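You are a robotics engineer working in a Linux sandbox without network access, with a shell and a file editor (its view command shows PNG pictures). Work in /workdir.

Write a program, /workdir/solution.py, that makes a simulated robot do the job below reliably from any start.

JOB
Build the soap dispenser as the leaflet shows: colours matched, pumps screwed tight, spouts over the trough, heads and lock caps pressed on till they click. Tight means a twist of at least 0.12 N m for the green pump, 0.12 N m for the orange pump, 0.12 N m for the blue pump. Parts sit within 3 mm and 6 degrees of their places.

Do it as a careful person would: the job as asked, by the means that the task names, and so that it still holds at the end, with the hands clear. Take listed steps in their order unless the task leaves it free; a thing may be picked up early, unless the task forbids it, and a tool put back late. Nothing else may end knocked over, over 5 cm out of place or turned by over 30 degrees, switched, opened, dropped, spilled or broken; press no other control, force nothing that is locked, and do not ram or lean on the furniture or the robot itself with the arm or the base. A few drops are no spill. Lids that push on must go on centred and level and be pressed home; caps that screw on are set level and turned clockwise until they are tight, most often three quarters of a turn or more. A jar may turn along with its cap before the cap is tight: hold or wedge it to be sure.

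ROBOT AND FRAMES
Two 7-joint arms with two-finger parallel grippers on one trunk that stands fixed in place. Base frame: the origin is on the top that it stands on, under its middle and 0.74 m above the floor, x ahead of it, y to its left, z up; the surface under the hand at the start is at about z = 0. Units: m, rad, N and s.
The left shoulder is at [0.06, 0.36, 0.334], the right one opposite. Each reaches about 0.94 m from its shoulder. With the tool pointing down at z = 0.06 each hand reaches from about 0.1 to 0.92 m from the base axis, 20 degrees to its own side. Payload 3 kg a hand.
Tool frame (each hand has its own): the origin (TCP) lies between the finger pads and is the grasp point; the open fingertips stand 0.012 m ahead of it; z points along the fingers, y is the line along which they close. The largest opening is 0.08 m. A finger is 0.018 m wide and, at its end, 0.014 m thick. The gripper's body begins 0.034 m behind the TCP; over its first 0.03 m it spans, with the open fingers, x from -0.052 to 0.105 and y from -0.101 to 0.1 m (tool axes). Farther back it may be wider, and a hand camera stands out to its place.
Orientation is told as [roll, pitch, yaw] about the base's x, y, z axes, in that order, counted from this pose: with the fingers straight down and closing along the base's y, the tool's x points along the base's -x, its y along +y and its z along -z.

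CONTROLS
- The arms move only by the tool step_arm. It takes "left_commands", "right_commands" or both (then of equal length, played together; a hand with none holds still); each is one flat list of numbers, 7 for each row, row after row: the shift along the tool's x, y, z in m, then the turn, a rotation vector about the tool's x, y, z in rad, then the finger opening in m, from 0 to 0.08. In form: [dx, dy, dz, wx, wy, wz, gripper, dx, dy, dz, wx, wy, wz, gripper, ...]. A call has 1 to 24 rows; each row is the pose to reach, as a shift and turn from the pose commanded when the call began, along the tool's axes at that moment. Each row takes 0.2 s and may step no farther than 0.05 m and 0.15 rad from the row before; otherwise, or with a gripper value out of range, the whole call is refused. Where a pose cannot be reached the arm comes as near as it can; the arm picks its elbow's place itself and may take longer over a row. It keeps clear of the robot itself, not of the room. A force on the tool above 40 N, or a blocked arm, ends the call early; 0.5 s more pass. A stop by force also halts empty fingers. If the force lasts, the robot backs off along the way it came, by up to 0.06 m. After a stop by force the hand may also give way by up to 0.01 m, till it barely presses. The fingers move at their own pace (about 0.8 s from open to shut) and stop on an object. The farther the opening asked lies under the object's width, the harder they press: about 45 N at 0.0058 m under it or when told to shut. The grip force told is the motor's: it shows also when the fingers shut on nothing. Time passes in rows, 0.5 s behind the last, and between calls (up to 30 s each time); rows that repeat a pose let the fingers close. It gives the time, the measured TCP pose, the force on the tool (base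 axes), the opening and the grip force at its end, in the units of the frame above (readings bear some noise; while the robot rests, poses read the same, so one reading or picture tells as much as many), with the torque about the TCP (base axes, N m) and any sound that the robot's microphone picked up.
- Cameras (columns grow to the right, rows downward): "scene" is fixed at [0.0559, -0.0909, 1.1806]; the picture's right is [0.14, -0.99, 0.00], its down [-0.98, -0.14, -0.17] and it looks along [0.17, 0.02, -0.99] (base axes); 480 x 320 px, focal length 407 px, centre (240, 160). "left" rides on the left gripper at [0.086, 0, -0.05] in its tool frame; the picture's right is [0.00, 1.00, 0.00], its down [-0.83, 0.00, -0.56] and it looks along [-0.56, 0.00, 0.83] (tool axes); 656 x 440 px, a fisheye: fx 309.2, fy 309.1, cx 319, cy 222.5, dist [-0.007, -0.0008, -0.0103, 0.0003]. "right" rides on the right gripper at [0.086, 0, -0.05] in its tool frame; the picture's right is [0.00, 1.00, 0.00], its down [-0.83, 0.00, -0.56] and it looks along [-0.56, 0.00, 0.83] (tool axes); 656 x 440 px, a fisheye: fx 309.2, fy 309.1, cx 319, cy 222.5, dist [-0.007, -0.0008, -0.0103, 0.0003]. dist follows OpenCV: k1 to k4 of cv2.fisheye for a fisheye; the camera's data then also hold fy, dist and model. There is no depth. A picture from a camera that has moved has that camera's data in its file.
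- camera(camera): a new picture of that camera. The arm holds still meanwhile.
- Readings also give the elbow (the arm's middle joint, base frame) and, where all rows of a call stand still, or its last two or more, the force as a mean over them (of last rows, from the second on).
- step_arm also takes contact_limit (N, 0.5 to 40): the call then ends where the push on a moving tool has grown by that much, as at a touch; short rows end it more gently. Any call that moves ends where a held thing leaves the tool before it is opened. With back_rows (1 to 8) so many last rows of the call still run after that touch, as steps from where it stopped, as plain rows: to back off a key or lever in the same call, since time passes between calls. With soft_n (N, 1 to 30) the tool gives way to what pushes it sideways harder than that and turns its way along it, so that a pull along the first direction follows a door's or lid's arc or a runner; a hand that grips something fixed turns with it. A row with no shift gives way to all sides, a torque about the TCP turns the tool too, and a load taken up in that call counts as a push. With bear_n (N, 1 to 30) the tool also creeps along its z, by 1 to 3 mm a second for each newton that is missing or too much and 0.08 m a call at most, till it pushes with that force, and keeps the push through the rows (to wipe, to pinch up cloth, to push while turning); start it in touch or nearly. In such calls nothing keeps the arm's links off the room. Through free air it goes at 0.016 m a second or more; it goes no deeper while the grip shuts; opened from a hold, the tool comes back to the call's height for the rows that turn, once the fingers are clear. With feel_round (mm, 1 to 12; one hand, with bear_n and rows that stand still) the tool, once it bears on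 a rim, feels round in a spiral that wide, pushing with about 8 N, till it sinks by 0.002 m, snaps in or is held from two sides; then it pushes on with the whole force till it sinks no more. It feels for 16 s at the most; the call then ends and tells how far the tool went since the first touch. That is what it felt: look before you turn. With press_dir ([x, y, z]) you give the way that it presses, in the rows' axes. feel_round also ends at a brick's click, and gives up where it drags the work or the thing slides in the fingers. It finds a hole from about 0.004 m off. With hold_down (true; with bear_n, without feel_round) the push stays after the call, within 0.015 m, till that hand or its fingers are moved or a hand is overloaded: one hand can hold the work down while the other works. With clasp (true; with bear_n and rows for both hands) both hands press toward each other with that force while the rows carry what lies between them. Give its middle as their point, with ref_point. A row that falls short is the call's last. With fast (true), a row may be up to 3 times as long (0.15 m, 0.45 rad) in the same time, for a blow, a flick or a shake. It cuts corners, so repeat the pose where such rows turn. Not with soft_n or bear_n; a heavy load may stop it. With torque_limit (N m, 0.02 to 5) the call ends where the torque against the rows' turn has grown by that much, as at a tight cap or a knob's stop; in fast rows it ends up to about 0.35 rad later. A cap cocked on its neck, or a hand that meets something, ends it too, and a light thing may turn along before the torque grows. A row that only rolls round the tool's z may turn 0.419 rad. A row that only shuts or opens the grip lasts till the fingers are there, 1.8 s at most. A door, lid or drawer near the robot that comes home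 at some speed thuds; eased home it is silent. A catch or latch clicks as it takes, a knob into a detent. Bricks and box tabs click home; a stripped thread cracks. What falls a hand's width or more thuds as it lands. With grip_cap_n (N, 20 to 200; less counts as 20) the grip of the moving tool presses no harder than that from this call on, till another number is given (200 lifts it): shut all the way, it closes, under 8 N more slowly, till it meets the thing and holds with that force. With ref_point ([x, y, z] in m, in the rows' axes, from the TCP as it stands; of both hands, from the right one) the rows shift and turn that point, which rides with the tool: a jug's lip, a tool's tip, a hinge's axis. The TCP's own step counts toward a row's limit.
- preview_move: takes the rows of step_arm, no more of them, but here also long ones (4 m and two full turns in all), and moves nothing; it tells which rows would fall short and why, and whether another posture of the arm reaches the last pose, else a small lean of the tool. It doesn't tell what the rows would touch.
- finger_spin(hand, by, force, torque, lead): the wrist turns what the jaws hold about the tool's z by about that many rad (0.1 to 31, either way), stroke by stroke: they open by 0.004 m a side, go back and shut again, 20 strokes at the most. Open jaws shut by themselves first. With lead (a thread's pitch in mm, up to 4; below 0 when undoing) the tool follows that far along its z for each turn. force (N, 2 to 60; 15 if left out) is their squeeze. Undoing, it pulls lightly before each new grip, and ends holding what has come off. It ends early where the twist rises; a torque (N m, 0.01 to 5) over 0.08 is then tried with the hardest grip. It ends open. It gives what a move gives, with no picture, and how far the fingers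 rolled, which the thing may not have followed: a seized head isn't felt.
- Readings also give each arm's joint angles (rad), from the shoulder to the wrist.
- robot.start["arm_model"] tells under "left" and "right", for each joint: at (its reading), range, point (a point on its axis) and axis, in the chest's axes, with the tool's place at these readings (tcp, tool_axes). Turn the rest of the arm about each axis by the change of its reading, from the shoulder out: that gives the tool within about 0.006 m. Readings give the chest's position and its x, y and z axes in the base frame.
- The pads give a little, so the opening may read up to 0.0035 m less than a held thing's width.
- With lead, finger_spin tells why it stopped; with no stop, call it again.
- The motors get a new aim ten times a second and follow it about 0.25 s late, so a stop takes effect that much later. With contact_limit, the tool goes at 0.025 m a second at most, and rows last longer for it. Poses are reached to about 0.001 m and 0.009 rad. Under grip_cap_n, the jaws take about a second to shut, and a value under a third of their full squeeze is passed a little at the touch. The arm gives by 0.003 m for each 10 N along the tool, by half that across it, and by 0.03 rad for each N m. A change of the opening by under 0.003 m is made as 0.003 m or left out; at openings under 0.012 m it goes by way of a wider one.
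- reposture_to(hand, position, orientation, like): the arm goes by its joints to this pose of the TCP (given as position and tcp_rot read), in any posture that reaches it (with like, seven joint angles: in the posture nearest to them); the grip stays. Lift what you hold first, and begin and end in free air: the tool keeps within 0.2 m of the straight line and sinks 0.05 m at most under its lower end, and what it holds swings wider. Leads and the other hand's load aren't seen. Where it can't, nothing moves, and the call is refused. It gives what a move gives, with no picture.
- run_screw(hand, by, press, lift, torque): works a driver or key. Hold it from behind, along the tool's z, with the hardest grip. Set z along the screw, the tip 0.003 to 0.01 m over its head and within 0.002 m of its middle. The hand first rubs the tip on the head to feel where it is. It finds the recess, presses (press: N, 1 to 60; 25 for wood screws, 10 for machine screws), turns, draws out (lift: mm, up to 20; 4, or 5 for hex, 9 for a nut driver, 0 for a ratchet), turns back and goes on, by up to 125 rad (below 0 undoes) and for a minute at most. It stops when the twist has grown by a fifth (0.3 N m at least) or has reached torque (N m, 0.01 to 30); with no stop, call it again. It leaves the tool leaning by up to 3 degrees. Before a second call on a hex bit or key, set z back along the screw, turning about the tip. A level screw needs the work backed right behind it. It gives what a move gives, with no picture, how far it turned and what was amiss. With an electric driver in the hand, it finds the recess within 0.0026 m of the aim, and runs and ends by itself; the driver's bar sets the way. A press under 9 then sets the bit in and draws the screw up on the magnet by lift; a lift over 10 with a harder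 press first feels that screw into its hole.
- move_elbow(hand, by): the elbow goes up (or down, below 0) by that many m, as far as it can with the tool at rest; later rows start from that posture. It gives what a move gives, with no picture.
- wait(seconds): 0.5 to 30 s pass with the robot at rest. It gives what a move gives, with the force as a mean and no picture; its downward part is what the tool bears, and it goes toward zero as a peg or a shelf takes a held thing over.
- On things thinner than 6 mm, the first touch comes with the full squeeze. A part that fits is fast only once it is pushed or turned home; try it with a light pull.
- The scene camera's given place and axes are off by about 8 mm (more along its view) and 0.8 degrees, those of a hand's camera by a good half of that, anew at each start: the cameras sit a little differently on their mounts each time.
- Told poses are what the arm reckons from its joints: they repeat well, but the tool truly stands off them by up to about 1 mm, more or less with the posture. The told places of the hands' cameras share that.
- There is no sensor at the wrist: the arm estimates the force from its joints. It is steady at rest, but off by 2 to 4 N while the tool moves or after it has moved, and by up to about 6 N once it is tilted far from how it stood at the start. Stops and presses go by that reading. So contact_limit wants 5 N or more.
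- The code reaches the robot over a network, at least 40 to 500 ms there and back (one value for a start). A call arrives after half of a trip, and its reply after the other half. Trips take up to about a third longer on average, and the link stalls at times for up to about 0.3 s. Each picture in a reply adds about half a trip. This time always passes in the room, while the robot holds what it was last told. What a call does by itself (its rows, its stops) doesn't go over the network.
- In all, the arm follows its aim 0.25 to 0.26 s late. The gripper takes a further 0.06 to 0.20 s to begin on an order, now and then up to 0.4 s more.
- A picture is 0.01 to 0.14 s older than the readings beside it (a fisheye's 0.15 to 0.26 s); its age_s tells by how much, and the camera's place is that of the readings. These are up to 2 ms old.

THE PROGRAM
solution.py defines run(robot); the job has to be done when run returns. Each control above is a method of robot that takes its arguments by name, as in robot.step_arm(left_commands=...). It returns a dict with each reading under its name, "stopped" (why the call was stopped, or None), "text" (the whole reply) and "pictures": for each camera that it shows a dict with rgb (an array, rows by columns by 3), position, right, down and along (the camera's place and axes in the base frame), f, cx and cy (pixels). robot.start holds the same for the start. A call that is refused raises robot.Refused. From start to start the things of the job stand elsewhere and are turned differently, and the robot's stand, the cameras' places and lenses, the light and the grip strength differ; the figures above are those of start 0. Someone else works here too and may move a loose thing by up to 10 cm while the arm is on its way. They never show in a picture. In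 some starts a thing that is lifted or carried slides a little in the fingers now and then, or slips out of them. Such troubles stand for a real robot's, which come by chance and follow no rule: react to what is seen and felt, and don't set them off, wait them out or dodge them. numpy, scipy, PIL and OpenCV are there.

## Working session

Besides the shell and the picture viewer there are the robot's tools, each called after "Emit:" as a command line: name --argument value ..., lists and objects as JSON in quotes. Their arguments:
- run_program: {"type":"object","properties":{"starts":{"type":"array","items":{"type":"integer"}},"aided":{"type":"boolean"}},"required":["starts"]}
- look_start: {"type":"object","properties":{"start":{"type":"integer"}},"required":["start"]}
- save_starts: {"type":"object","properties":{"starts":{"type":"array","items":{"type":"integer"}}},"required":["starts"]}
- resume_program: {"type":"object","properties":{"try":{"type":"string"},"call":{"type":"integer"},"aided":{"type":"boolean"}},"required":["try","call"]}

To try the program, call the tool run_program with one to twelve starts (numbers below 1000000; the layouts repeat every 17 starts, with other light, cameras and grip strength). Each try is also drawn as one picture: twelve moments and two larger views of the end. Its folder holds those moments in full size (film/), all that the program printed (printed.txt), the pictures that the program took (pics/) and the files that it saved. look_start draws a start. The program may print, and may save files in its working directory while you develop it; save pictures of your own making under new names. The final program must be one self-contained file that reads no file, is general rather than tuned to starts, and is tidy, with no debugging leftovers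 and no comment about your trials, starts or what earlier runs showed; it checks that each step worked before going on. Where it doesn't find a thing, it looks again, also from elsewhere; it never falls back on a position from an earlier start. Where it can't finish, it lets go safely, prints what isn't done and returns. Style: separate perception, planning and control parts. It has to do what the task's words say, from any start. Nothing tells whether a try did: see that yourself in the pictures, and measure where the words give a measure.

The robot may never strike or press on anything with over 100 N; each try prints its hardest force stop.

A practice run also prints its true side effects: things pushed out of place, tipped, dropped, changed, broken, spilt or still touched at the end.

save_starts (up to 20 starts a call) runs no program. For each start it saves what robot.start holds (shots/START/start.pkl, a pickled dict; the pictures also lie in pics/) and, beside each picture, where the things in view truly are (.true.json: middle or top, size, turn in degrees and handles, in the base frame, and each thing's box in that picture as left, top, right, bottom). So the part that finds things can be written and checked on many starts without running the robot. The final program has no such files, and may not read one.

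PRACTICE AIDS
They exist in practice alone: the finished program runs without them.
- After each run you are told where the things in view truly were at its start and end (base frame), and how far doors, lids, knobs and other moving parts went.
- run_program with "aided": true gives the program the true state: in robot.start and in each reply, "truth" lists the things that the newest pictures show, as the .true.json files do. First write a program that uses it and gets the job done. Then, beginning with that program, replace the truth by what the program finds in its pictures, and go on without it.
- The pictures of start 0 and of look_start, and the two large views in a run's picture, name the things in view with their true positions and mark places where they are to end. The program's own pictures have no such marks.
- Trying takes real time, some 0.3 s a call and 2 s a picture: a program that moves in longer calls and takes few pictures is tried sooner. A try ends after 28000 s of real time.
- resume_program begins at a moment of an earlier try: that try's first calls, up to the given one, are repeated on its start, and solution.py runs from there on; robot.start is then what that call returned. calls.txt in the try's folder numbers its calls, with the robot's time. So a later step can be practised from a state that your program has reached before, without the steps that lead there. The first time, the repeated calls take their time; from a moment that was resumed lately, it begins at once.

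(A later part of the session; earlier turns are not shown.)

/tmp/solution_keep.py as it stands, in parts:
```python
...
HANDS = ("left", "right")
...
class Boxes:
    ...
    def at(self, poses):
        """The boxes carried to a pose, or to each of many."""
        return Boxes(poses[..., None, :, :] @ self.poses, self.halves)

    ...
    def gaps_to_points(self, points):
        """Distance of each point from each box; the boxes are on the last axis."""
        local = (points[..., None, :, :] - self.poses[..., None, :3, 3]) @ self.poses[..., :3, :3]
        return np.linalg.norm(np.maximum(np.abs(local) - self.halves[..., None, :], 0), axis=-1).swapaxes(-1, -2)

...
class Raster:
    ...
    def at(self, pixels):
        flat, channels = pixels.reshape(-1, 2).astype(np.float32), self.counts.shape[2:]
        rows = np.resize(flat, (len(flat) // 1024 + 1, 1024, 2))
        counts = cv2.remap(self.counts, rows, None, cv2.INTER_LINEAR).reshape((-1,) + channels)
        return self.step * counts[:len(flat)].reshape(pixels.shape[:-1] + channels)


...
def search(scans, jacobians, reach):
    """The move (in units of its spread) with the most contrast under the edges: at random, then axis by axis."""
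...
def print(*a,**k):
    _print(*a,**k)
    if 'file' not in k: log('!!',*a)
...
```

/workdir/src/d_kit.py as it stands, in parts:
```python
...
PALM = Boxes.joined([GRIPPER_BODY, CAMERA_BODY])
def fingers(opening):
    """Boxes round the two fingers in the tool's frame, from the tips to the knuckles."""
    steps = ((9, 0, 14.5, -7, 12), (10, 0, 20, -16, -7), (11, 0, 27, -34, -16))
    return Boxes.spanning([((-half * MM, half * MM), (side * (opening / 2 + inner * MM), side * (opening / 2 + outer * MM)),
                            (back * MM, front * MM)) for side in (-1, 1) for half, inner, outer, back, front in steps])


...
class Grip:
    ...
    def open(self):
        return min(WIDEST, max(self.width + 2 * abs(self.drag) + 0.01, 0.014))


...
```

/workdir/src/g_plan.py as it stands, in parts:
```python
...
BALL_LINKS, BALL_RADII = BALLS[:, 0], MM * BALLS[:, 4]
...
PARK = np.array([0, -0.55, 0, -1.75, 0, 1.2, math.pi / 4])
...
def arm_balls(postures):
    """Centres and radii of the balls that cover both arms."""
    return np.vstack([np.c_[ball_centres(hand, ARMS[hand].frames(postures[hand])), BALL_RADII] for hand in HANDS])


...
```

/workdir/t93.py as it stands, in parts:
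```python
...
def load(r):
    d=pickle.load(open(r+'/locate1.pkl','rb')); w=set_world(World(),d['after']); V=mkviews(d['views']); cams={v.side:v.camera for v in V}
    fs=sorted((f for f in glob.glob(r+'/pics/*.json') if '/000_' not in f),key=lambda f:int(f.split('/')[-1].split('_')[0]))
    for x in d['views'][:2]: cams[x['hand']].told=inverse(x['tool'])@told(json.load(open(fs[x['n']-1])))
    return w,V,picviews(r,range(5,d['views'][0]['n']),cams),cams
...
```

```bash
cd /workdir; cat > t130.py <<'E'
import pickle,re,numpy as np
o=pickle.load(open('runs/043_start0/oracle.pkl','rb'))
print(len(o)); print(o[0][-1][:900])
E
python t130.py; cat src/d_kit.py | sed -n 1,330p
```

```text
120
left hand would fall short: row 11, 12, 13, 14, 15, 16, 17, 18, 19, 20, 21, 22, 23, 24 (row 11: the arm would meet the robot's body; short by 0.003 m and 0.0 rad; no clear posture reaches the last pose from here; it does with the tool turned by [0.0, 0.524, 0.0] rad about the base axes)
# ======================================================================================
# The kit: shapes, grips and seats
# ======================================================================================

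FINGER_AHEAD = 0.012
FINGER_HALF_WIDTH = 0.009
WIDEST = 0.08
TILTS = np.radians([0, 12, -12, 24, -24, 36, -36, 47, -47])
ROUGH = 4.0
UPRIGHT = np.eye(4)

GRIPPER_BODY = Boxes.spanning(MM * np.array([
    ((-22, 22), (-103, 102), (-110, -34)), ((-32, 32), (-45, 45), (-126, -90)), ((-52, -20), (-17, 17), (-80, -45)),
    ((20, 85), (-8, 8), (-95, -62)), ((-25, 32), (-90, 90), (-145, -100))]))
CAMERA_BODY = Boxes.spanning(MM * np.array([((-26, 8.6), (-17, 17), (-25.5, -2))])).at(pose((0.086, 0, -0.05), (0, -0.594, 0)))
PALM = Boxes.joined([GRIPPER_BODY, CAMERA_BODY])


def fingers(opening):
    """Boxes round the two fingers in the tool's frame, from the tips to the knuckles."""
    steps = ((9, 0, 14.5, -7, 12), (10, 0, 20, -16, -7), (11, 0, 27, -34, -16))
    return Boxes.spanning([((-half * MM, half * MM), (side * (opening / 2 + inner * MM), side * (opening / 2 + outer * MM)),
                            (back * MM, front * MM)) for side in (-1, 1) for half, inner, outer, back, front in steps])


@dataclass(eq=False)
class Grip:
    """A way to hold a part."""
    tool: np.ndarray    # the tool's pose in the part's frame
    width: float        # between the pads
    cost: float
    drag: float = 0.0   # the hand comes down that far to one side, and the closing fingers draw the part over
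    slew: float = 0.0   # it comes down that much askew, and they turn the part square

    @property
    def landing(self):
        """The tool's pose in the part's frame before the fingers close."""
        aside = self.tool @ planar(y=self.drag)
        return planar(*aside[:3, 3], self.slew) @ shifted(aside, -aside[:3, 3])

    @property
    def rough(self):
        """Good enough to bring the part out into the open, but not to fit it."""
        return self.cost >= ROUGH

    @property
    def open(self):
        return min(WIDEST, max(self.width + 2 * abs(self.drag) + 0.01, 0.014))


def grips(tips, width, yaws, cost=0.0, xs=(0,), y=0.0, drags=(0,), tilts=TILTS):
    """Grips from above at each tilt, with the lowest corner of the fingers at the height tips. In mm and degrees."""
    def height(tilt):
        return tips * MM + FINGER_AHEAD * math.cos(tilt) + FINGER_HALF_WIDTH * abs(math.sin(tilt))

    return [Grip(planar(x * MM, y * MM, height(tilt), math.radians(yaw)) @ TOOL_DOWN @ pose(turn=(0, tilt, 0)),
                 width * MM, cost + 1.5 * abs(tilt), drag * MM) for x in xs for drag in drags for yaw in yaws for tilt in tilts]


def side_grips(tips, width, aside, cost=1.0, y=0.0, yaw=0.0, tilts=(60, 75, 90, -47)):
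    """Grips that come low from one side, that far off the middle, and so also reach the part when that side is up."""
    return [grip for tilt in tilts for grip in grips(tips, width, [yaw + 180 * (tilt < 0)], cost, [aside], y, tilts=np.radians([tilt]))]


def turning_grips(tips, width, aside, y=0.0, yaw=0.0):
    """Side grips that keep clear of the table before and after nearly a quarter turn. Higher tips allow more tilt."""
    return side_grips(tips, width, aside, ROUGH, y, yaw, (49.4 + tips, -31.4 - tips))


def when(rest, some_grips):
    """Grips that are told for a part as it lies in the rest."""
    return [replace(grip, tool=inverse(rest) @ grip.tool) for grip in some_grips]


def edge_grips(cost, tilts, x=0.0, z=16.3, rolls=(0,)):
    """Grips on a plate that may lie flat, reaching just past its middle: across its length, or rolled, across its height."""
    for tilt, roll in itertools.product(np.radians(tilts), np.radians(rolls)):
        tool = pose((x * MM, 0, z * MM), (0, roll, 0)) @ planar(yaw=math.pi / 2) @ TOOL_DOWN @ pose(turn=(0, tilt, 0))
        reach = FINGER_AHEAD * abs(tool[1, 2]) + FINGER_HALF_WIDTH * abs(tool[1, 0])
        yield Grip(shifted(tool, (0, np.sign(tool[1, 2]) * (MM - reach), 0)), (32 if roll else 44) * MM, cost)


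@dataclass(eq=False)
class Kind:
    """What is known of a kind of thing beforehand."""
    name: str
    shape: Shape
    turns: int = 2           # it looks the same after this share of a full turn
    grips: tuple = ()
    pinches: tuple = ()      # opposite faces: the axis between them, their distance, the box of the points midway (mm)
    entry: float = 0.0       # how far it goes down into or over its seat
    snag: float = 0.012      # the least height over its seat at which it can snag
    proud: float = 0.0       # how far it stands over its seat before it is pressed or screwed home
    fall: float = 0.0        # how far over its seat it may be let go
    give: tuple = (0, 0, 3)  # how it may move between the fingers, as for spread
    lift: float = 0.004      # how far it has to rise to come free of where it is kept
    level: float = 0.0       # height in mm at which its outline from above is sought
    sure: float = 0.45       # support from which its fit is believed
    matte: bool = True       # its upward faces are brighter than its walls
    tint: str = "grey"       # of a thing without a colour of its own
    rests: tuple = (UPRIGHT,)     # ways in which it may rest, over a point of the table
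    falls: tuple = ()        # more of them, after a fall
    lays: tuple = ()         # ways in which it may be laid down to be taken anew
    twins: tuple = (0.0,)    # turns after which its outline from above may be mistaken for itself

    @property
    def fine_grips(self):
        return [grip for grip in self.grips if not grip.rough]

    @property
    def symmetries(self):
        return [planar(yaw=2 * math.pi * step / self.turns) for step in range(self.turns)]


BAYS = dict(zip(COLOURS, (-66, 0, 66)))
POSTS = (-113, 113)
DECK, FLOOR, POCKET_Y, SLOT_Y, RECESS_Y = 8.5, 10.2, 26.8, -9.5, -36.6
SHOULDER, BAR_THICKNESS = 82.3, 6.0
ROUND = 24
CLUTTER = 0.11      # height of the things that anybody may have moved


def resting(height, roll=0.0, pitch=0.0):
    return pose((0, 0, height * MM), (math.radians(roll), 0, 0)) @ pose(turn=(0, math.radians(pitch), 0))


def stand_shape():
    shape = Shape(4.0).box(0, 0, 0, DECK, 253, 121.2).frame(0, RECESS_Y, DECK, 13.9, 193.2, 34.6, 2.2)
    for x in BAYS.values():
        shape.frame(x, POCKET_Y, DECK, 29.6, 47.6, 47.6, 3.1).frame(x, SLOT_Y, DECK, 19.5, 45.5, 5, 3.3)
    for x in POSTS:
        shape.cylinder(x, POCKET_Y, DECK, 106.6, 3.6, foot=False, plain=True)
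    return shape


def bar_shape():
    shape = Shape(3.0).box(0, 0, 0, 6.7, 248.4, 46.3)
    for x, radius in [(x, 12.9) for x in BAYS.values()] + [(x, 4.4) for x in POSTS]:
        shape.hole(x, 0, -50, 6.7, radius)
    return shape


STAND = Kind("stand", stand_shape(), turns=1, level=6, twins=(0, math.pi))
FLAT = resting(2, 90)
RIGHTING = [*edge_grips(2.2, [57], z=24.5), *edge_grips(2.2, [-39], z=28.5)]     # they can stand a flat plate up
FETCHING = [grip for x, z, rolls in ((0, 16, [0]), (0, 7, [0]), (0, 26, [0]), (0, 16.3, [90]), (13, 16.3, [90]), (-13, 16.3, [90]))
            for tilts, cost in (([90, -90], ROUGH), ([70, -70, 110, -110], ROUGH + 0.5)) for grip in edge_grips(cost, tilts, x, z, rolls)]
PLATE = Kind("name plate", Shape(1.5).box(0, 0, 0.3, 32.3, 43.4, 4), entry=0.0107, fall=0.004, give=(3, 0, 3), lift=0.008,
             level=27, rests=(UPRIGHT, FLAT), falls=(resting(21.7, 0, 90),), lays=(FLAT,),
             pinches=((1, 4, (-17, 0, 5), (17, 0, 28)), (0, 44, (0, 0, 5), (0, 0, 28)), (2, 32, (-17, 0, 16.3), (17, 0, 16.3))),
             grips=grips(17.5, 4, [0]) + grips(22.8, 4, [0], 0.8) + grips(17.5, 4, [0], 1, xs=(-14, 14)) + grips(22.8, 44, [90], 2)
             + RIGHTING + FETCHING)
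CAPSIZED, ON_ITS_WALL = resting(16.9, 180), resting(16.1, 90)
TROUGH = Kind("trough", Shape(3.0).frame(0, 0, 0, 16.9, 184.6, 26.5, 2.85).solid(0, 0, 0, 2, 185, 27), entry=0.005,
              give=(3, 0, 4, 0, 1, 0.3), level=9, falls=(CAPSIZED, ON_ITS_WALL), lays=(resting(95.2, 0, -90),),
              pinches=((1, 32, (-88, 0, 4), (88, 0, 13)), (1, 2.7, (-80, -14.65, 8), (80, -14.65, 12)),
                       (2, 17, (-88, -14.65, 8.45), (88, -11, 8.45))),
              grips=grips(5.2, 2.7, [0, 180], y=-14.65) + grips(5.2, 2.7, [0, 180], 1, xs=(-45, 45), y=-14.65)
              + grips(5.2, 2.7, [90], 2, xs=(-93.65, 93.65)) + grips(3, 32, [0], ROUGH, xs=(0, -45, 45, -80, 80))
              + when(CAPSIZED, grips(3, 32, [0], ROUGH, xs=(-80, 80), tilts=TILTS[::2]))
              + when(ON_ITS_WALL, grips(17, 17, [0], ROUGH, xs=(-80, 80), y=-8.45, tilts=TILTS[::2])))
BOTTLE = Kind("bottle", Shape().box(0, 0, 0.7, 81.5, 44.6, 44.6).cylinder(0, 0, 81.5, 102, 11.6).hole(0, 0, 10, 102, 8.7),
              turns=4, entry=0.0208, give=(2, 0, 3), level=42, sure=0.36,
              rests=(UPRIGHT, resting(22.7, 90)), lays=(resting(22.7, 90),), twins=(0, 0.5, -0.5),
              pinches=((1, 46, (-12, 0, 10), (12, 0, 72)), (1, 23.2, (0, 0, 88), (0, 0, 98))),
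              grips=grips(70, 46, [0]) + side_grips(68, 46, 0, tilts=(60, 75, 90)) + grips(85, 23.2, [0, 22, 45, 68], ROUGH))
BAR = Kind("lock bar", bar_shape(), entry=0.0202, snag=0.006, fall=0.0065, give=(3, 0, 4, 0, 1.5, 0.3), level=3,
           rests=(UPRIGHT, resting(12)),
           pinches=((1, 46, (-110, 0, 3), (110, 0, 4)), (2, 6, (25, -15, 3.3), (41, 15, 3.3)), (2, 6, (86, -15, 3.3), (102, 15, 3.3))),
           grips=grips(-5, 46, [0]) + grips(1, 46, [0], 0.8) + grips(-4, 46, [0], ROUGH, xs=(0, -45, 45), drags=(0, -13, 13))
           + grips(1, 46, [0], ROUGH + 1, xs=(0, -45, 45), drags=(0, -13, 13))
           + grips(1, 44, [90], ROUGH + 1.5, xs=(-33, 33), tilts=TILTS[3:]))
CAP_OVER = resting(19.1, 180)
CAP = Kind("lock cap", Shape(1.2).cylinder(0, 0, 0, 15.4, 9.45).cylinder(0, 0, 15.4, 19.1, 6.6, foot=False, plain=True).socket(3.7),
           turns=ROUND, entry=0.0105, proud=0.002, level=18, sure=0.6, matte=False,
           falls=(resting(9.45, 90), CAP_OVER), lays=(resting(11.8, 98),),
           pinches=((1, 19, (0, 0, 4), (0, 0, 12)), (2, 19.1, (-2, 0, 9.55), (2, 0, 9.55))),
           grips=grips(3, 19, [0]) + side_grips(3, 19, 6.6) + grips(8, 19, [0], ROUGH)
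           + grips(6, 19, [0], ROUGH + 0.5, drags=(-25, 25)) + when(CAP_OVER, turning_grips(1.2, 19, 6)))
PUMP = Kind("pump", Shape(1.5).cylinder(0, 0, 0, 19, 16).cylinder(0, 0, 19, 25, 7.3)
            .cylinder(0, 0, 25, 36.5, 3.5, plain=True).cylinder(0, 0, -66, 0, 2.6, plain=True),
            turns=ROUND, entry=0.08, proud=0.0065, lift=0.068, level=9,
            rests=(resting(90),), falls=(resting(16.3, 84),), lays=(resting(16.3, 84),),
            pinches=((1, 32, (0, 0, 4), (0, 0, 15)), (2, 19, (11, 0, 9.5), (13, 0, 9.5)), (1, 7, (0, 0, 29), (0, 0, 33)),
                     (1, 5.2, (0, 0, -55), (0, 0, -36))),
            grips=grips(3, 32, [0]) + side_grips(3, 32, 1.5))
NODDING, HEAD_OVER = resting(5, 20), resting(19.5, 0, 180)
HEAD = Kind("pump head", Shape(1.5).cylinder(0, 0, 0, 14, 10.3).cylinder(0, 0, 14, 19.5, 11.5).box(0, -30.5, 13.2, 19.3, 6.6, 41)
            .socket(3.5), turns=1, entry=0.0115, proud=0.005, give=(0, 0, 0, 0, 0, 6), lift=0.01, level=15,
            rests=(UPRIGHT, resting(8), NODDING), falls=(HEAD_OVER, resting(10.3, 9.2, 85), resting(10.3, 9.2, -85)),
            lays=(resting(15, 0, 100), resting(15, 0, -100)),
            pinches=((0, 23, (0, 0, 4), (0, 0, 16)), (1, 62.5, (0, -19.75, 16), (0, -19.75, 17)), (0, 6.6, (0, -45, 16), (0, -20, 17)),
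                     (2, 19.5, (-4, -4, 9.75), (4, 4, 9.75)), (2, 6, (0, -42, 16.2), (0, -22, 16.2))),
            grips=grips(3, 23, [90, -90]) + grips(9, 23, [90, -90], 0.6) + grips(6, 23, [65, 115, -65, -115], 1.2)
            + grips(9, 62.5, [0, 180], ROUGH, y=-19.75) + grips(9, 6.6, [90, -90], ROUGH + 0.5, y=-30)
            + grips(6, 23, [90, -90], ROUGH + 0.5, drags=(-23, 23))
            + turning_grips(3, 62.5, 8, -19.75, 9.2) + turning_grips(3, 62.5, -8, -19.75, 170.8)
            + when(HEAD_OVER, turning_grips(1.2, 62.5, 3, -19.75) + turning_grips(1.2, 62.5, -3, -19.75, 180)))

HOLDER_SLOTS = [planar(x, 0, 0.006) for x in (-0.07, 0, 0.07)]
HOLDER = Kind("plate holder", Shape(3.0).box(0, 0, 0, 13, 201, 40), level=9, tint="wood")
RACK = Kind("pump rack", Shape(3.0).box(0, 0, 82, 90, 210, 52).box(0, 0, 0, 7, 210, 72)
            .solid(-101, 0, 7, 82, 8, 52).solid(101, 0, 7, 82, 8, 52), level=45, tint="wood")
CRADLE = Kind("bar rest", Shape().solid(0, 0, 0, 6, 200, 30).solid(-93, 0, 0, 12, 14, 72).solid(93, 0, 0, 12, 14, 72))
BOARD = Kind("head board", Shape(3.0).box(0, 0, 0, 8, 200, 40).solid(-70, 0, 8, 16, 6, 6).solid(0, 0, 8, 16, 6, 6)
             .solid(70, 0, 8, 16, 6, 6), level=6, tint="wood")
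LEAFLET = Kind("leaflet", Shape(8.0).box(0, 153, -1, 0, 420, 306).solid(0, 158, -100, -8, 410, 286), turns=1, matte=False,
               rests=(resting(0, 62),))


@dataclass(eq=False)
class Thing:
    """One thing on the table, what it rests on, and for a part of the kit its seat in the stand's frame."""
    kind: Kind
    colour: str = ""
    seat: np.ndarray = None
    pose: np.ndarray = None
    on: "Thing" = None
    in_hand: bool = False
    askew: bool = False                         # it has fallen, and may lie any way
    handled: bool = False                       # it has been in a hand, or has fallen
    fast: bool = False                          # seen to sit well, pressed home or screwed tight
    turned: float = 0.0                         # how far it has been screwed on
    failed: set = field(default_factory=set)    # the hands and grips with which it could not be taken

    def __str__(self):
        return f"{self.colour} {self.kind.name}".strip()

    @property
    def seated(self):
        return self.on is not None and self.on.kind is STAND

    @property
    def tint(self):
        return self.colour or self.kind.tint

    @property
    def loose(self):
        return self.pose is not None and not self.seated and not self.in_hand

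    @property
    def done(self):
        return self.seated and self.fast

    @property
    def rests(self):
        return self.kind.rests + self.kind.falls * self.handled

    @property
    def hull(self):
        return self.kind.shape.hull.at(self.pose)


def alike(part, place):
    return [place @ turn for turn in part.kind.symmetries]


def settled(part, place, reach):
    """The pose in which the part rests within reach of the place, or else the place itself."""
    corners, best = part.kind.shape.outline.corners()[0], place
    for rest, twin in itertools.product(part.rests, alike(part, place)):
        level = planar(yaw=yaw_of(twin @ inverse(rest))) @ rest
        moves = apply(twin, corners) - apply(level, corners)
        if np.abs(moves[:, 2]).max() < reach:
            reach, best = np.abs(moves[:, 2]).max(), shifted(level, moves.mean(0) * (1, 1, 0))
    return best


def kit():
    """The parts in the leaflet's order."""
    def part(kind, x, y, z, colour=""):
        return Thing(kind, colour, planar(x * MM, y * MM, z * MM))

    def one_in_each_bay(kind, y, z):
        return [part(kind, x, y, z, colour) for colour, x in BAYS.items()]

    bar_top = FLOOR + SHOULDER + BAR_THICKNESS
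    return (one_in_each_bay(PLATE, SLOT_Y, FLOOR) + [part(TROUGH, 0, RECESS_Y, FLOOR)]
            + one_in_each_bay(BOTTLE, POCKET_Y, FLOOR) + [part(BAR, 0, POCKET_Y, FLOOR + SHOULDER)]
            + [part(CAP, x, POCKET_Y, bar_top + 0.3) for x in POSTS]
            + one_in_each_bay(PUMP, POCKET_Y, bar_top + 1.8) + one_in_each_bay(HEAD, POCKET_Y, bar_top + 28.5))


class World:
    """Everything that is known about the table, the things on it and the two arms."""

    def __init__(self):
        self.parts = kit()
        self.fixtures = [Thing(kind) for kind in (STAND, LEAFLET, RACK, HOLDER, BOARD, CRADLE)]
        self.stand, self.leaflet, self.rack, self.holder, self.board, self.cradle = self.fixtures
        self.table = None
        self.room = None
        self.postures = {}

    @property
    def things(self):
        return [thing for thing in self.fixtures + self.parts if thing.pose is not None and not thing.in_hand]

    def besides(self, *things):
        return [thing for thing in self.things if thing not in things]

    @property
    def seated(self):
        return [part for part in self.parts if part.seated]

    def of_kind(self, kind):
        return [thing for thing in self.fixtures + self.parts if thing.kind is kind]

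    def part(self, kind, colour=""):
        return next(part for part in self.of_kind(kind) if part.colour == colour)

    def goal(self, part, like=None):
        """The part's pose in its seat; of those that look the same, the one nearest to the given pose."""
        goals = alike(part, self.stand.pose @ part.seat)
        return goals[0] if like is None else min(goals, key=lambda goal: angle_between(goal, like))

    def move(self, thing, place):
        """Moves a thing, and with it whatever rests on it."""
        for rider in self.parts:
            if rider.on is thing and thing.pose is not None:
                rider.pose = place @ inverse(thing.pose) @ rider.pose
        thing.pose = place
```

```bash
cd /workdir; cat > t130.py <<'E'
from lib import *
import re
o=pickle.load(open('runs/043_start0/oracle.pkl','rb'))
axis=np.array([0.06,0.36])
def radial(b,T):
    # min distance of boxes from base axis balls
    feet = arm_balls({hand: PARK for hand in HANDS})[np.tile(BALL_LINKS == 0, 2)]
    return (b.at(T).gaps_to_points(feet[:, :3]).min(-1) - feet[:, 3]).min(-1)
for name,az,tilt,z,yaw,op,T,r in o:
    m=re.search(r'fall short: row (\d+)',r); why=re.search(r'\(row \d+: ([^;)]*)',r)
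    k=int(m.group(1)) if m else 25
    if k<=2: print(name,az,tilt,z,yaw,op,'first',k,why and why.group(1)); continue
    t=T[k-2]
    print(name,az,tilt,z,yaw,op,'ok r=%.0f'%(np.linalg.norm(t[:2,3]-axis)*1e3),'fingers gap %.1f palm gap %.1f'%(radial(fingers(op),t)*1e3,radial(PALM,t)*1e3),why and why.group(1))
E
python t130.py
```

```text
left 0 52 0.016 0 0.029 ok r=122 fingers gap 20.5 palm gap 23.8 the arm would meet the robot's body
left 0 52 0.016 0.3 0.029 ok r=122 fingers gap 14.3 palm gap 20.6 the arm would meet the robot's body
left 0 52 0.03 0 0.029 ok r=122 fingers gap 20.0 palm gap 27.2 the arm would meet the robot's body
left 0 52 0.03 0.3 0.029 ok r=122 fingers gap 13.9 palm gap 23.6 the arm would meet the robot's body
left 0 40 0.016 0 0.029 ok r=143 fingers gap 41.9 palm gap 21.1 the arm would meet the robot's body
left 0 40 0.016 0.3 0.029 ok r=143 fingers gap 35.5 palm gap 18.3 the arm would meet the robot's body
left 0 40 0.03 0 0.029 ok r=143 fingers gap 41.2 palm gap 27.2 the arm would meet the robot's body
left 0 40 0.03 0.3 0.029 ok r=143 fingers gap 34.7 palm gap 24.5 the arm would meet the robot's body
left 0 25 0.016 0 0.029 first 2 the arm would meet the robot's body
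left 0 25 0.016 0.3 0.029 first 2 the arm would meet the robot's body
left 0 25 0.03 0 0.029 first 2 the arm would meet the robot's body
left 0 25 0.03 0.3 0.029 first 2 the arm would meet the robot's body
left 0 52 0.016 0 0.055 ok r=122 fingers gap 23.0 palm gap 23.8 the arm would meet the robot's body
left 0 52 0.016 0.3 0.055 ok r=122 fingers gap 14.1 palm gap 20.6 the arm would meet the robot's body
left 0 52 0.03 0 0.055 ok r=122 fingers gap 22.5 palm gap 27.2 the arm would meet the robot's body
left 0 52 0.03 0.3 0.055 ok r=122 fingers gap 13.6 palm gap 23.6 the arm would meet the robot's body
left 0 40 0.016 0 0.055 ok r=143 fingers gap 44.0 palm gap 21.1 the arm would meet the robot's body
left 0 40 0.016 0.3 0.055 ok r=143 fingers gap 34.7 palm gap 18.3 the arm would meet the robot's body
left 0 40 0.03 0 0.055 ok r=143 fingers gap 43.3 palm gap 27.2 the arm would meet the robot's body
left 0 40 0.03 0.3 0.055 ok r=143 fingers gap 34.0 palm gap 24.5 the arm would meet the robot's body
left 0 25 0.016 0 0.055 first 2 the arm would meet the robot's body
left 0 25 0.016 0.3 0.055 first 2 the arm would meet the robot's body
left 0 25 0.03 0 0.055 first 2 the arm would meet the robot's body
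left 0 25 0.03 0.3 0.055 first 2 the arm would meet the robot's body
left 0 -33 0.016 0 0.029 ok r=134 fingers gap 33.7 palm gap 27.4 joint 4, 7 at its end (1 is at the shoulder
left 0 -33 0.016 0.3 0.029 ok r=125 fingers gap 18.7 palm gap 14.9 joint 4, 7 at its end (1 is at the shoulder
left 0 -33 0.03 0 0.029 ok r=140 fingers gap 38.8 palm gap 35.5 joint 4, 7 at its end (1 is at the shoulder
left 0 -33 0.03 0.3 0.029 ok r=131 fingers gap 23.5 palm gap 23.1 joint 4, 7 at its end (1 is at the shoulder
left 0 -20 0.016 0 0.029 first 2 joint 4, 7 at its end (1 is at the shoulder
left 0 -20 0.016 0.3 0.029 first 2 joint 4, 7 at its end (1 is at the shoulder
left 0 -20 0.03 0 0.029 first 2 joint 4, 7 at its end (1 is at the shoulder
left 0 -20 0.03 0.3 0.029 first 2 joint 4, 7 at its end (1 is at the shoulder
left 0 -33 0.016 0 0.055 ok r=134 fingers gap 36.0 palm gap 27.4 joint 4, 7 at its end (1 is at the shoulder
left 0 -33 0.016 0.3 0.055 ok r=125 fingers gap 18.4 palm gap 14.9 joint 4, 7 at its end (1 is at the shoulder
left 0 -33 0.03 0 0.055 ok r=140 fingers gap 40.9 palm gap 35.5 joint 4, 7 at its end (1 is at the shoulder
left 0 -33 0.03 0.3 0.055 ok r=131 fingers gap 23.1 palm gap 23.1 joint 4, 7 at its end (1 is at the shoulder
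left 0 -20 0.016 0 0.055 first 2 joint 4, 7 at its end (1 is at the shoulder
left 0 -20 0.016 0.3 0.055 first 2 joint 4, 7 at its end (1 is at the shoulder
left 0 -20 0.03 0 0.055 first 2 joint 4, 7 at its end (1 is at the shoulder
left 0 -20 0.03 0.3 0.055 first 2 joint 4, 7 at its end (1 is at the shoulder
left -50 52 0.016 0 0.029 ok r=125 fingers gap 23.4 palm gap 26.5 the arm would meet the robot's body
left -50 52 0.016 0.3 0.029 ok r=125 fingers gap 17.2 palm gap 23.2 the arm would meet the robot's body
left -50 52 0.03 0 0.029 ok r=125 fingers gap 23.0 palm gap 30.2 the arm would meet the robot's body
left -50 52 0.03 0.3 0.029 ok r=128 fingers gap 19.7 palm gap 29.6 the arm would meet the robot's body
left -50 40 0.016 0 0.029 ok r=146 fingers gap 44.9 palm gap 23.9 the arm would meet the robot's body
left -50 40 0.016 0.3 0.029 first 2 the arm would meet the robot's body
left -50 40 0.03 0 0.029 first 2 the arm would meet the robot's body
left -50 40 0.03 0.3 0.029 first 2 the arm would meet the robot's body
left -50 25 0.016 0 0.029 first 2 the arm would meet the robot's body
left -50 25 0.016 0.3 0.029 first 2 the arm would meet the robot's body
left -50 25 0.03 0 0.029 first 2 the arm would meet the robot's body
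left -50 25 0.03 0.3 0.029 first 2 the arm would meet the robot's body
left -50 52 0.016 0 0.055 ok r=125 fingers gap 25.9 palm gap 26.5 the arm would meet the robot's body
left -50 52 0.016 0.3 0.055 ok r=125 fingers gap 16.9 palm gap 23.2 the arm would meet the robot's body
left -50 52 0.03 0 0.055 ok r=125 fingers gap 25.4 palm gap 30.2 the arm would meet the robot's body
left -50 52 0.03 0.3 0.055 ok r=128 fingers gap 19.3 palm gap 29.6 the arm would meet the robot's body
left -50 40 0.016 0 0.055 ok r=146 fingers gap 46.9 palm gap 23.9 the arm would meet the robot's body
left -50 40 0.016 0.3 0.055 first 2 the arm would meet the robot's body
left -50 40 0.03 0 0.055 first 2 the arm would meet the robot's body
left -50 40 0.03 0.3 0.055 first 2 the arm would meet the robot's body
left -50 25 0.016 0 0.055 first 2 the arm would meet the robot's body
left -50 25 0.016 0.3 0.055 first 2 the arm would meet the robot's body
left -50 25 0.03 0 0.055 first 2 the arm would meet the robot's body
left -50 25 0.03 0.3 0.055 first 2 the arm would meet the robot's body
left -50 -33 0.016 0 0.029 ok r=134 fingers gap 33.7 palm gap 27.4 joint 4, 7 at its end (1 is at the shoulder
left -50 -33 0.016 0.3 0.029 ok r=125 fingers gap 18.7 palm gap 14.9 joint 4, 7 at its end (1 is at the shoulder
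left -50 -33 0.03 0 0.029 ok r=140 fingers gap 38.8 palm gap 35.5 joint 4, 7 at its end (1 is at the shoulder
left -50 -33 0.03 0.3 0.029 ok r=131 fingers gap 23.5 palm gap 23.1 joint 4, 7 at its end (1 is at the shoulder
left -50 -20 0.016 0 0.029 first 2 joint 4, 7 at its end (1 is at the shoulder
left -50 -20 0.016 0.3 0.029 first 2 joint 4, 7 at its end (1 is at the shoulder
left -50 -20 0.03 0 0.029 first 2 joint 4, 7 at its end (1 is at the shoulder
left -50 -20 0.03 0.3 0.029 first 2 joint 4, 7 at its end (1 is at the shoulder
left -50 -33 0.016 0 0.055 ok r=134 fingers gap 36.0 palm gap 27.4 joint 4, 7 at its end (1 is at the shoulder
left -50 -33 0.016 0.3 0.055 ok r=125 fingers gap 18.4 palm gap 14.9 joint 4, 7 at its end (1 is at the shoulder
left -50 -33 0.03 0 0.055 ok r=140 fingers gap 40.9 palm gap 35.5 joint 4, 7 at its end (1 is at the shoulder
left -50 -33 0.03 0.3 0.055 ok r=131 fingers gap 23.1 palm gap 23.1 joint 4, 7 at its end (1 is at the shoulder
left -50 -20 0.016 0 0.055 first 2 joint 4, 7 at its end (1 is at the shoulder
left -50 -20 0.016 0.3 0.055 first 2 joint 4, 7 at its end (1 is at the shoulder
left -50 -20 0.03 0 0.055 first 2 joint 4, 7 at its end (1 is at the shoulder
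left -50 -20 0.03 0.3 0.055 first 2 joint 4, 7 at its end (1 is at the shoulder
right -70 52 0.016 0 0.029 ok r=122 fingers gap 20.5 palm gap 23.8 the arm would meet the robot's body
right -70 52 0.016 0.3 0.029 ok r=125 fingers gap 17.2 palm gap 23.2 the arm would meet the robot's body
right -70 52 0.03 0 0.029 ok r=122 fingers gap 20.0 palm gap 27.2 the arm would meet the robot's body
right -70 52 0.03 0.3 0.029 ok r=125 fingers gap 16.8 palm gap 26.6 the arm would meet the robot's body
right -70 40 0.016 0 0.029 ok r=143 fingers gap 41.9 palm gap 21.1 the arm would meet the robot's body
right -70 40 0.016 0.3 0.029 ok r=146 fingers gap 38.4 palm gap 21.0 the arm would meet the robot's body
right -70 40 0.03 0 0.029 ok r=143 fingers gap 41.2 palm gap 27.2 the arm would meet the robot's body
right -70 40 0.03 0.3 0.029 ok r=146 fingers gap 37.7 palm gap 27.1 the arm would meet the robot's body
right -70 25 0.016 0 0.029 first 2 the arm would meet the robot's body
right -70 25 0.016 0.3 0.029 first 2 the arm would meet the robot's body
right -70 25 0.03 0 0.029 first 2 the arm would meet the robot's body
right -70 25 0.03 0.3 0.029 first 2 the arm would meet the robot's body
right -70 52 0.016 0 0.055 ok r=122 fingers gap 23.0 palm gap 23.8 the arm would meet the robot's body
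right -70 52 0.016 0.3 0.055 ok r=125 fingers gap 16.9 palm gap 23.2 the arm would meet the robot's body
right -70 52 0.03 0 0.055 ok r=122 fingers gap 22.5 palm gap 27.2 the arm would meet the robot's body
right -70 52 0.03 0.3 0.055 ok r=125 fingers gap 16.5 palm gap 26.6 the arm would meet the robot's body
right -70 40 0.016 0 0.055 ok r=143 fingers gap 44.0 palm gap 21.1 the arm would meet the robot's body
right -70 40 0.016 0.3 0.055 ok r=146 fingers gap 37.6 palm gap 21.0 the arm would meet the robot's body
right -70 40 0.03 0 0.055 ok r=143 fingers gap 43.3 palm gap 27.2 the arm would meet the robot's body
right -70 40 0.03 0.3 0.055 ok r=146 fingers gap 36.9 palm gap 27.1 the arm would meet the robot's body
right -70 25 0.016 0 0.055 first 2 the arm would meet the robot's body
right -70 25 0.016 0.3 0.055 first 2 the arm would meet the robot's body
right -70 25 0.03 0 0.055 first 2 the arm would meet the robot's body
right -70 25 0.03 0.3 0.055 first 2 the arm would meet the robot's body
right -70 -33 0.016 0 0.029 ok r=122 fingers gap 21.9 palm gap 15.5 the arm would meet the robot's body
right -70 -33 0.016 0.3 0.029 ok r=125 fingers gap 18.7 palm gap 14.9 the arm would meet the robot's body
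right -70 -33 0.03 0 0.029 ok r=122 fingers gap 20.9 palm gap 17.9 the arm would meet the robot's body
right -70 -33 0.03 0.3 0.029 ok r=125 fingers gap 17.6 palm gap 17.3 the arm would meet the robot's body
right -70 -20 0.016 0 0.029 ok r=137 fingers gap 38.6 palm gap 15.7 the arm would meet the robot's body
right -70 -20 0.016 0.3 0.029 ok r=140 fingers gap 35.2 palm gap 15.3 the arm would meet the robot's body
right -70 -20 0.03 0 0.029 ok r=137 fingers gap 37.4 palm gap 17.3 the arm would meet the robot's body
right -70 -20 0.03 0.3 0.029 ok r=140 fingers gap 33.9 palm gap 16.9 the arm would meet the robot's body
right -70 -33 0.016 0 0.055 ok r=122 fingers gap 24.4 palm gap 15.5 the arm would meet the robot's body
right -70 -33 0.016 0.3 0.055 ok r=125 fingers gap 18.4 palm gap 14.9 the arm would meet the robot's body
right -70 -33 0.03 0 0.055 ok r=122 fingers gap 23.4 palm gap 17.9 the arm would meet the robot's body
right -70 -33 0.03 0.3 0.055 ok r=125 fingers gap 17.3 palm gap 17.3 the arm would meet the robot's body
right -70 -20 0.016 0 0.055 ok r=137 fingers gap 40.7 palm gap 15.7 the arm would meet the robot's body
right -70 -20 0.016 0.3 0.055 ok r=140 fingers gap 34.5 palm gap 15.3 the arm would meet the robot's body
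right -70 -20 0.03 0 0.055 ok r=137 fingers gap 39.5 palm gap 17.3 the arm would meet the robot's body
right -70 -20 0.03 0.3 0.055 ok r=140 fingers gap 33.3 palm gap 16.9 the arm would meet the robot's body
```

```bash
cd /workdir; cat src/h_control.py src/i_scout.py
```

```text
# ======================================================================================
# Control: one hand's moves, grip and camera
# ======================================================================================

SWING = np.array([0.9] * 6 + [2.0])     # longest move of each joint in one call
TOUCH = 8                               # force that counts as a touch
OUT_OF_REACH = "out of reach"


class Trouble(Exception):
    """A step did not go as planned."""


class Blocked(Trouble):
    """The hand does not get to where it was meant to go."""


def floats(values):
    return [float(value) for value in np.ravel(values)]


class Hand:
    """Drives one arm and keeps its latest readings."""

    def __init__(self, robot, world, name):
        self.robot, self.world, self.name = robot, world, name
        self.arm = ARMS[name]
        self.camera = None
        self.load = None
        self.way_out = []       # poses that lead from the place of work into free air
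        self.clicked = False
        self._read(robot.start)
        self.aim = self.pose
        self.opening = min(WIDEST, self.width)

    def _read(self, reply):
        def reading(key):
            return reply[f"{self.name}_{key}"]

        self.pose = pose(reading("position"), Rotation.from_euler("xyz", reading("tcp_rot")).as_rotvec()) @ TOOL_DOWN
        self.force, self.torque = np.array(reading("contact_force")), np.array(reading("torque"))
        self.width = reading("gripper_width")
        self.world.postures[self.name] = self.arm.from_readings(np.array(reading("joint angles")))
        self.stopped = reply.get("stopped") or OUT_OF_REACH * (OUT_OF_REACH in reply.get("text", ""))
        self.clicked |= any(sound in (reply.get("heard") or "") for sound in ("snap", "click"))
        if self.stopped:
            self.aim = self.pose
        if self.load:
            self._mind_load()

    def _mind_load(self):
        part = self.load.part
        part.pose = self.pose @ self.load.held
        if "left the tool" in self.stopped or not self.spans(self.load.grip.width):
            part.pose = raised(part.pose, -part.hull.bounds()[0][:, 2].min())
            part.in_hand, part.askew, self.load = False, True, None
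            raise Trouble(f"the {part} has slipped out of the fingers")

    @property
    def posture(self):
        return self.world.postures[self.name]

    @property
    def boxes(self):
        return hand_boxes(self.width, self.load.part, self.load.held) if self.load else hand_boxes(self.width)

    def play(self, tools, **options):
        """Runs the tool through the poses, one row each. Tells whether it got to the end."""
        for first in range(0, len(tools), 24):
            steps = [inverse(self.aim) @ tool for tool in tools[first:first + 24]]
            rows = [[*step[:3, 3], *turn_of(step), self.opening] for step in steps]
            reply = self.robot.step_arm(**{f"{self.name}_commands": floats(rows)}, **options)
            self.aim = self.aim @ pose(steps[-1][:3, 3], turn_of(steps[-1]))
            self._read(reply)
            if self.stopped:
                return False
        return True

    def move(self, *tools, step=0.025, **options):
        return self.play(densely([self.aim, *tools], step, 0.12)[1:], **options)

    def open_to(self, opening):
        if opening != self.opening:
            self.opening = opening
            self.play([self.aim])

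    def creep(self, *tools, gently=False):
        """Moves on till the first touch; gently where one is expected. Tells whether there was none."""
        return self.move(*tools, step=0.0025 if gently else 0.008, contact_limit=TOUCH)

    def steer(self, tool, points):
        """Goes to the pose, and makes up for sticking joints till the points, which ride with the tool, are in line."""
        self.move(tool)
        for _ in range(3):
            if np.linalg.norm((apply(self.pose, points) - apply(tool, points))[:, :2], axis=1).max() < 0.5 * MM:
                break
            self.move(*between(self.aim, tool @ inverse(self.pose) @ self.aim, [0.6]))

    def bear(self, force, **options):
        """Pushes straight down for a second."""
        self.play([self.aim] * 5, bear_n=force, press_dir=floats(-self.aim[2, :3]), **options)
        self.aim = self.pose

    def retreat(self):
        """Goes on along the way out, if it is still on it, and opens empty fingers. Tells whether it got to the end."""
        free = self.move(*[tool for tool in self.way_out if tool[2, 3] > self.pose[2, 3] + MM])
        self.way_out = []
        if free and not self.load:
            self.open_to(WIDEST)
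        return free

    def spans(self, width):
        """Whether the shut fingers have something of that width between them."""
        return max(0.3 * width, width - 6 * MM) < self.width < width + 3 * MM

    def close_on(self, part, grip):
        """Shuts the fingers, which centre and square the part between them. Tells whether they hold it."""
        self.open_to(0)
        if self.spans(grip.width):
            meant = inverse(grip.tool)
            off = (inverse(self.pose) @ part.pose - meant)[:3, 3] * (1, 0, 1)
            self.load = Load(part, grip, shifted(meant, off * (np.linalg.norm(off) < 3 * MM)), part.pose)
            part.in_hand, part.handled, part.on, part.askew, self.clicked = True, True, None, False, False
        return part.in_hand

    def let_go(self):
        load, self.load = self.load, None
        load.part.in_hand = False
        self.open_to(load.grip.open)

    def swing(self, posture, split=True):
        """A straight move of the joints. One that is refused is tried in halves, and then as a move of the tool."""
        tool = self.arm.tool(posture)
        angles = Rotation.from_matrix((tool @ TOOL_DOWN)[:3, :3]).as_euler("xyz")
        try:
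            reply = self.robot.reposture_to(hand=self.name, position=floats(tool[:3, 3]), orientation=floats(angles),
                                            like=floats(self.arm.to_readings(posture)))
        except self.robot.Refused:
            if split:
                self.swing((self.posture + posture) / 2, False)
                self.swing(posture, False)
            else:
                self.move(*self.arm.tool(np.linspace(self.posture, posture, 6)[1:]))
        else:
            self.aim = tool
            self._read(reply)
        if self.stopped:
            raise Blocked(f"the {self.name} arm was stopped on its way: {self.stopped}")

    def route(self, posture):
        """A path round everything that is known, and over the clutter if there is one; or None."""
        space = Space(self.world, self.name, self.world.things, other_posture=self.world.postures[OTHER[self.name]])
        return space.path(posture, self.boxes, CLUTTER) or space.path(posture, self.boxes, 0)

    def travel(self, posture):
        self.retreat()
        path = self.route(posture)
        if not path and self.pose[2, 3] < 0.3 and self.creep(raised(self.aim, 0.05)):
            path = self.route(posture)
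        if not path:
            raise Blocked(f"the {self.name} arm finds no free path")
        for goal in path:
            count = math.ceil(np.abs((goal - self.posture) / SWING).max())
            for stop in np.linspace(self.posture, goal, count + 1)[1:]:
                self.swing(stop)

    def look(self):
        self._read(self.robot.wait(seconds=0.5))
        picture = self.robot.camera(camera=self.name)["pictures"][self.name]
        if self.camera is None:
            axes = Rotation.from_matrix(np.c_[picture["right"], picture["down"], picture["along"]])
            self.camera = Camera(inverse(self.pose) @ pose(picture["position"], axes.as_rotvec()), np.zeros(2))
        load = self.load and self.load.part.kind.shape.hull.at(self.load.held)
        return View(picture, self.pose, self.width, self.camera, arm_balls(self.world.postures), load)


class Crew:
    """Both hands. Only one of them is away from its parking posture at a time."""

    def __init__(self, robot, world):
        self.hands = {name: Hand(robot, world, name) for name in HANDS}

    def __iter__(self):
        return iter(self.hands.values())

    @property
    def loaded(self):
        return next((hand for hand in self if hand.load), None)

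    def park(self, names=HANDS):
        for name in names:
            if np.abs(self.hands[name].posture - PARK).max() > 0.05:
                self.hands[name].travel(PARK)

    def bring(self, name, posture):
        self.park([OTHER[name]])
        self.hands[name].travel(posture)
        return self.hands[name]
# ======================================================================================
# The job: getting to know the room and the things
# ======================================================================================

# Grids of points over which the table is searched, one after another: their x, and their y from the stand's.
SWEEPS = (((0.13, 0.42), (-0.39, -0.13, 0.13, 0.39)), ((0.02, 0.28, 0.55), (-0.52, -0.26, 0, 0.26, 0.52)),
          ((0.15, 0.4), (-0.65, -0.2, 0.2, 0.65)))


class Scout:
    """Takes the pictures that tell where the room and the things are."""

    def __init__(self, world, crew):
        self.world, self.crew = world, crew

    def views_from(self, stations):
        views = []
        for name, posture in stations:
            try:
                views.append(self.crew.bring(name, posture).look())
            except Blocked as trouble:
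                print(f"a view is left out: {trouble}")
        return views

    def views_of(self, point, distances, count, hands=None, unlike=()):
        return self.views_from(vantages(self.world, hands or self.crew, point, distances, count, [view.pose for view in unlike]))

    def overview(self):
        return self.views_from([(name, posture) for name in HANDS for posture in (PEER, PARK)])

    def learn_room(self):
        """Raises the hands and finds the table, the walls and the leaflet from above."""
        world = self.world
        ahead, left = np.max([hand.pose[:2, 3] for hand in self.crew], 0) + 0.13
        world.room = Boxes.joined([blanket(0.28, beyond=0.42), walls(max(0.75, ahead), max(0.5, left))])
        for hand in self.crew:
            hand.move(raised(hand.aim, 0.1))
        self.crew.park()
        views = self.overview()
        for hand in self.crew:
            hand.camera.table_tint = table_tint([view for view in views if view.camera is hand.camera])
        world.table = Survey(views).table()
        world.leaflet.pose = find_leaflet(world, views)
        if world.leaflet.pose is not None:
            world.room = walls(*world.table[1])
        return views

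    def calibrate(self, views):
        """Learns how each camera truly sits on its hand, from views all round the stand."""
        world = self.world
        for hand in self.crew:
            best = 0.5
            for _ in range(3):
                for _, place in survey_of(world, views).matches(world.stand, np.eye(4), 1):
                    around = self.views_of(place[:3, 3] + (0, 0, 0.02), (0.27, 0.35), 8, [hand])
                    trials = [calibrate(world.stand, place @ planar(yaw=twin), around, [world.leaflet])
                              for twin in STAND.twins if around]
                    best, hand.camera.mount = max([(best, hand.camera.mount), *trials], key=lambda trial: trial[0])
                if best > 0.65:
                    break
                views = self.overview()

    def survey(self, recalibrate=False):
        """Finds everything anew. Looks closer at what has fallen or is in doubt, and elsewhere for what is missing."""
        world, views = self.world, [hand.look() for hand in self.crew] + self.overview()
        if world.stand.pose is None:
            world.stand.pose = getattr(survey_of(world, views).find(world.stand), "pose", None)
        middle = np.mean(world.table, 0)[1] if world.stand.pose is None else world.stand.pose[1, 3]
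        unsure = [part for part in world.parts if part.askew]
        for tries, (xs, ys) in enumerate(SWEEPS):
            sought = {thing: thing.pose for thing in unsure if thing.pose is not None}
            if not tries or len(sought) < len(unsure):
                views += self.sweep(xs, middle + np.array(ys))
            for thing, place in sought.items():
                thing.askew |= tries > 1 and thing in world.parts
                views += self.views_of(place[:3, 3], (0.22, 0.28, 0.35), 4 if thing.askew else 2)
            doubtful = locate(world, views)
            if recalibrate and not tries:
                marks = [thing for thing in world.besides(*doubtful) if thing.kind not in (LEAFLET, CRADLE, PLATE, CAP)]
                Adjustment(marks, views, world.besides(*marks)).refine()
                doubtful = locate(world, views)
            strayed = [thing for thing, place in sought.items() if thing.askew and distance(thing.pose, place) > 0.05]
            unsure = doubtful + [thing for thing in strayed if thing not in doubtful]
            if not unsure:
                break

    def seek_stand(self, hand):
        """Looks for the stand round its last known place. Tells whether it was found."""
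        views = self.views_of(self.world.stand.pose[:3, 3], (0.3, 0.38), 3, [hand])
        return bool(views) and relocate_stand(self.world, views)

    def sweep(self, xs, ys):
        stations = [station for x in xs for y in ys for station in vantages(self.world, self.crew, (x, y, 0), (0.35,), 1)]
        return self.views_from(sorted(stations, key=lambda station: (station[0], station[1][0])))
```

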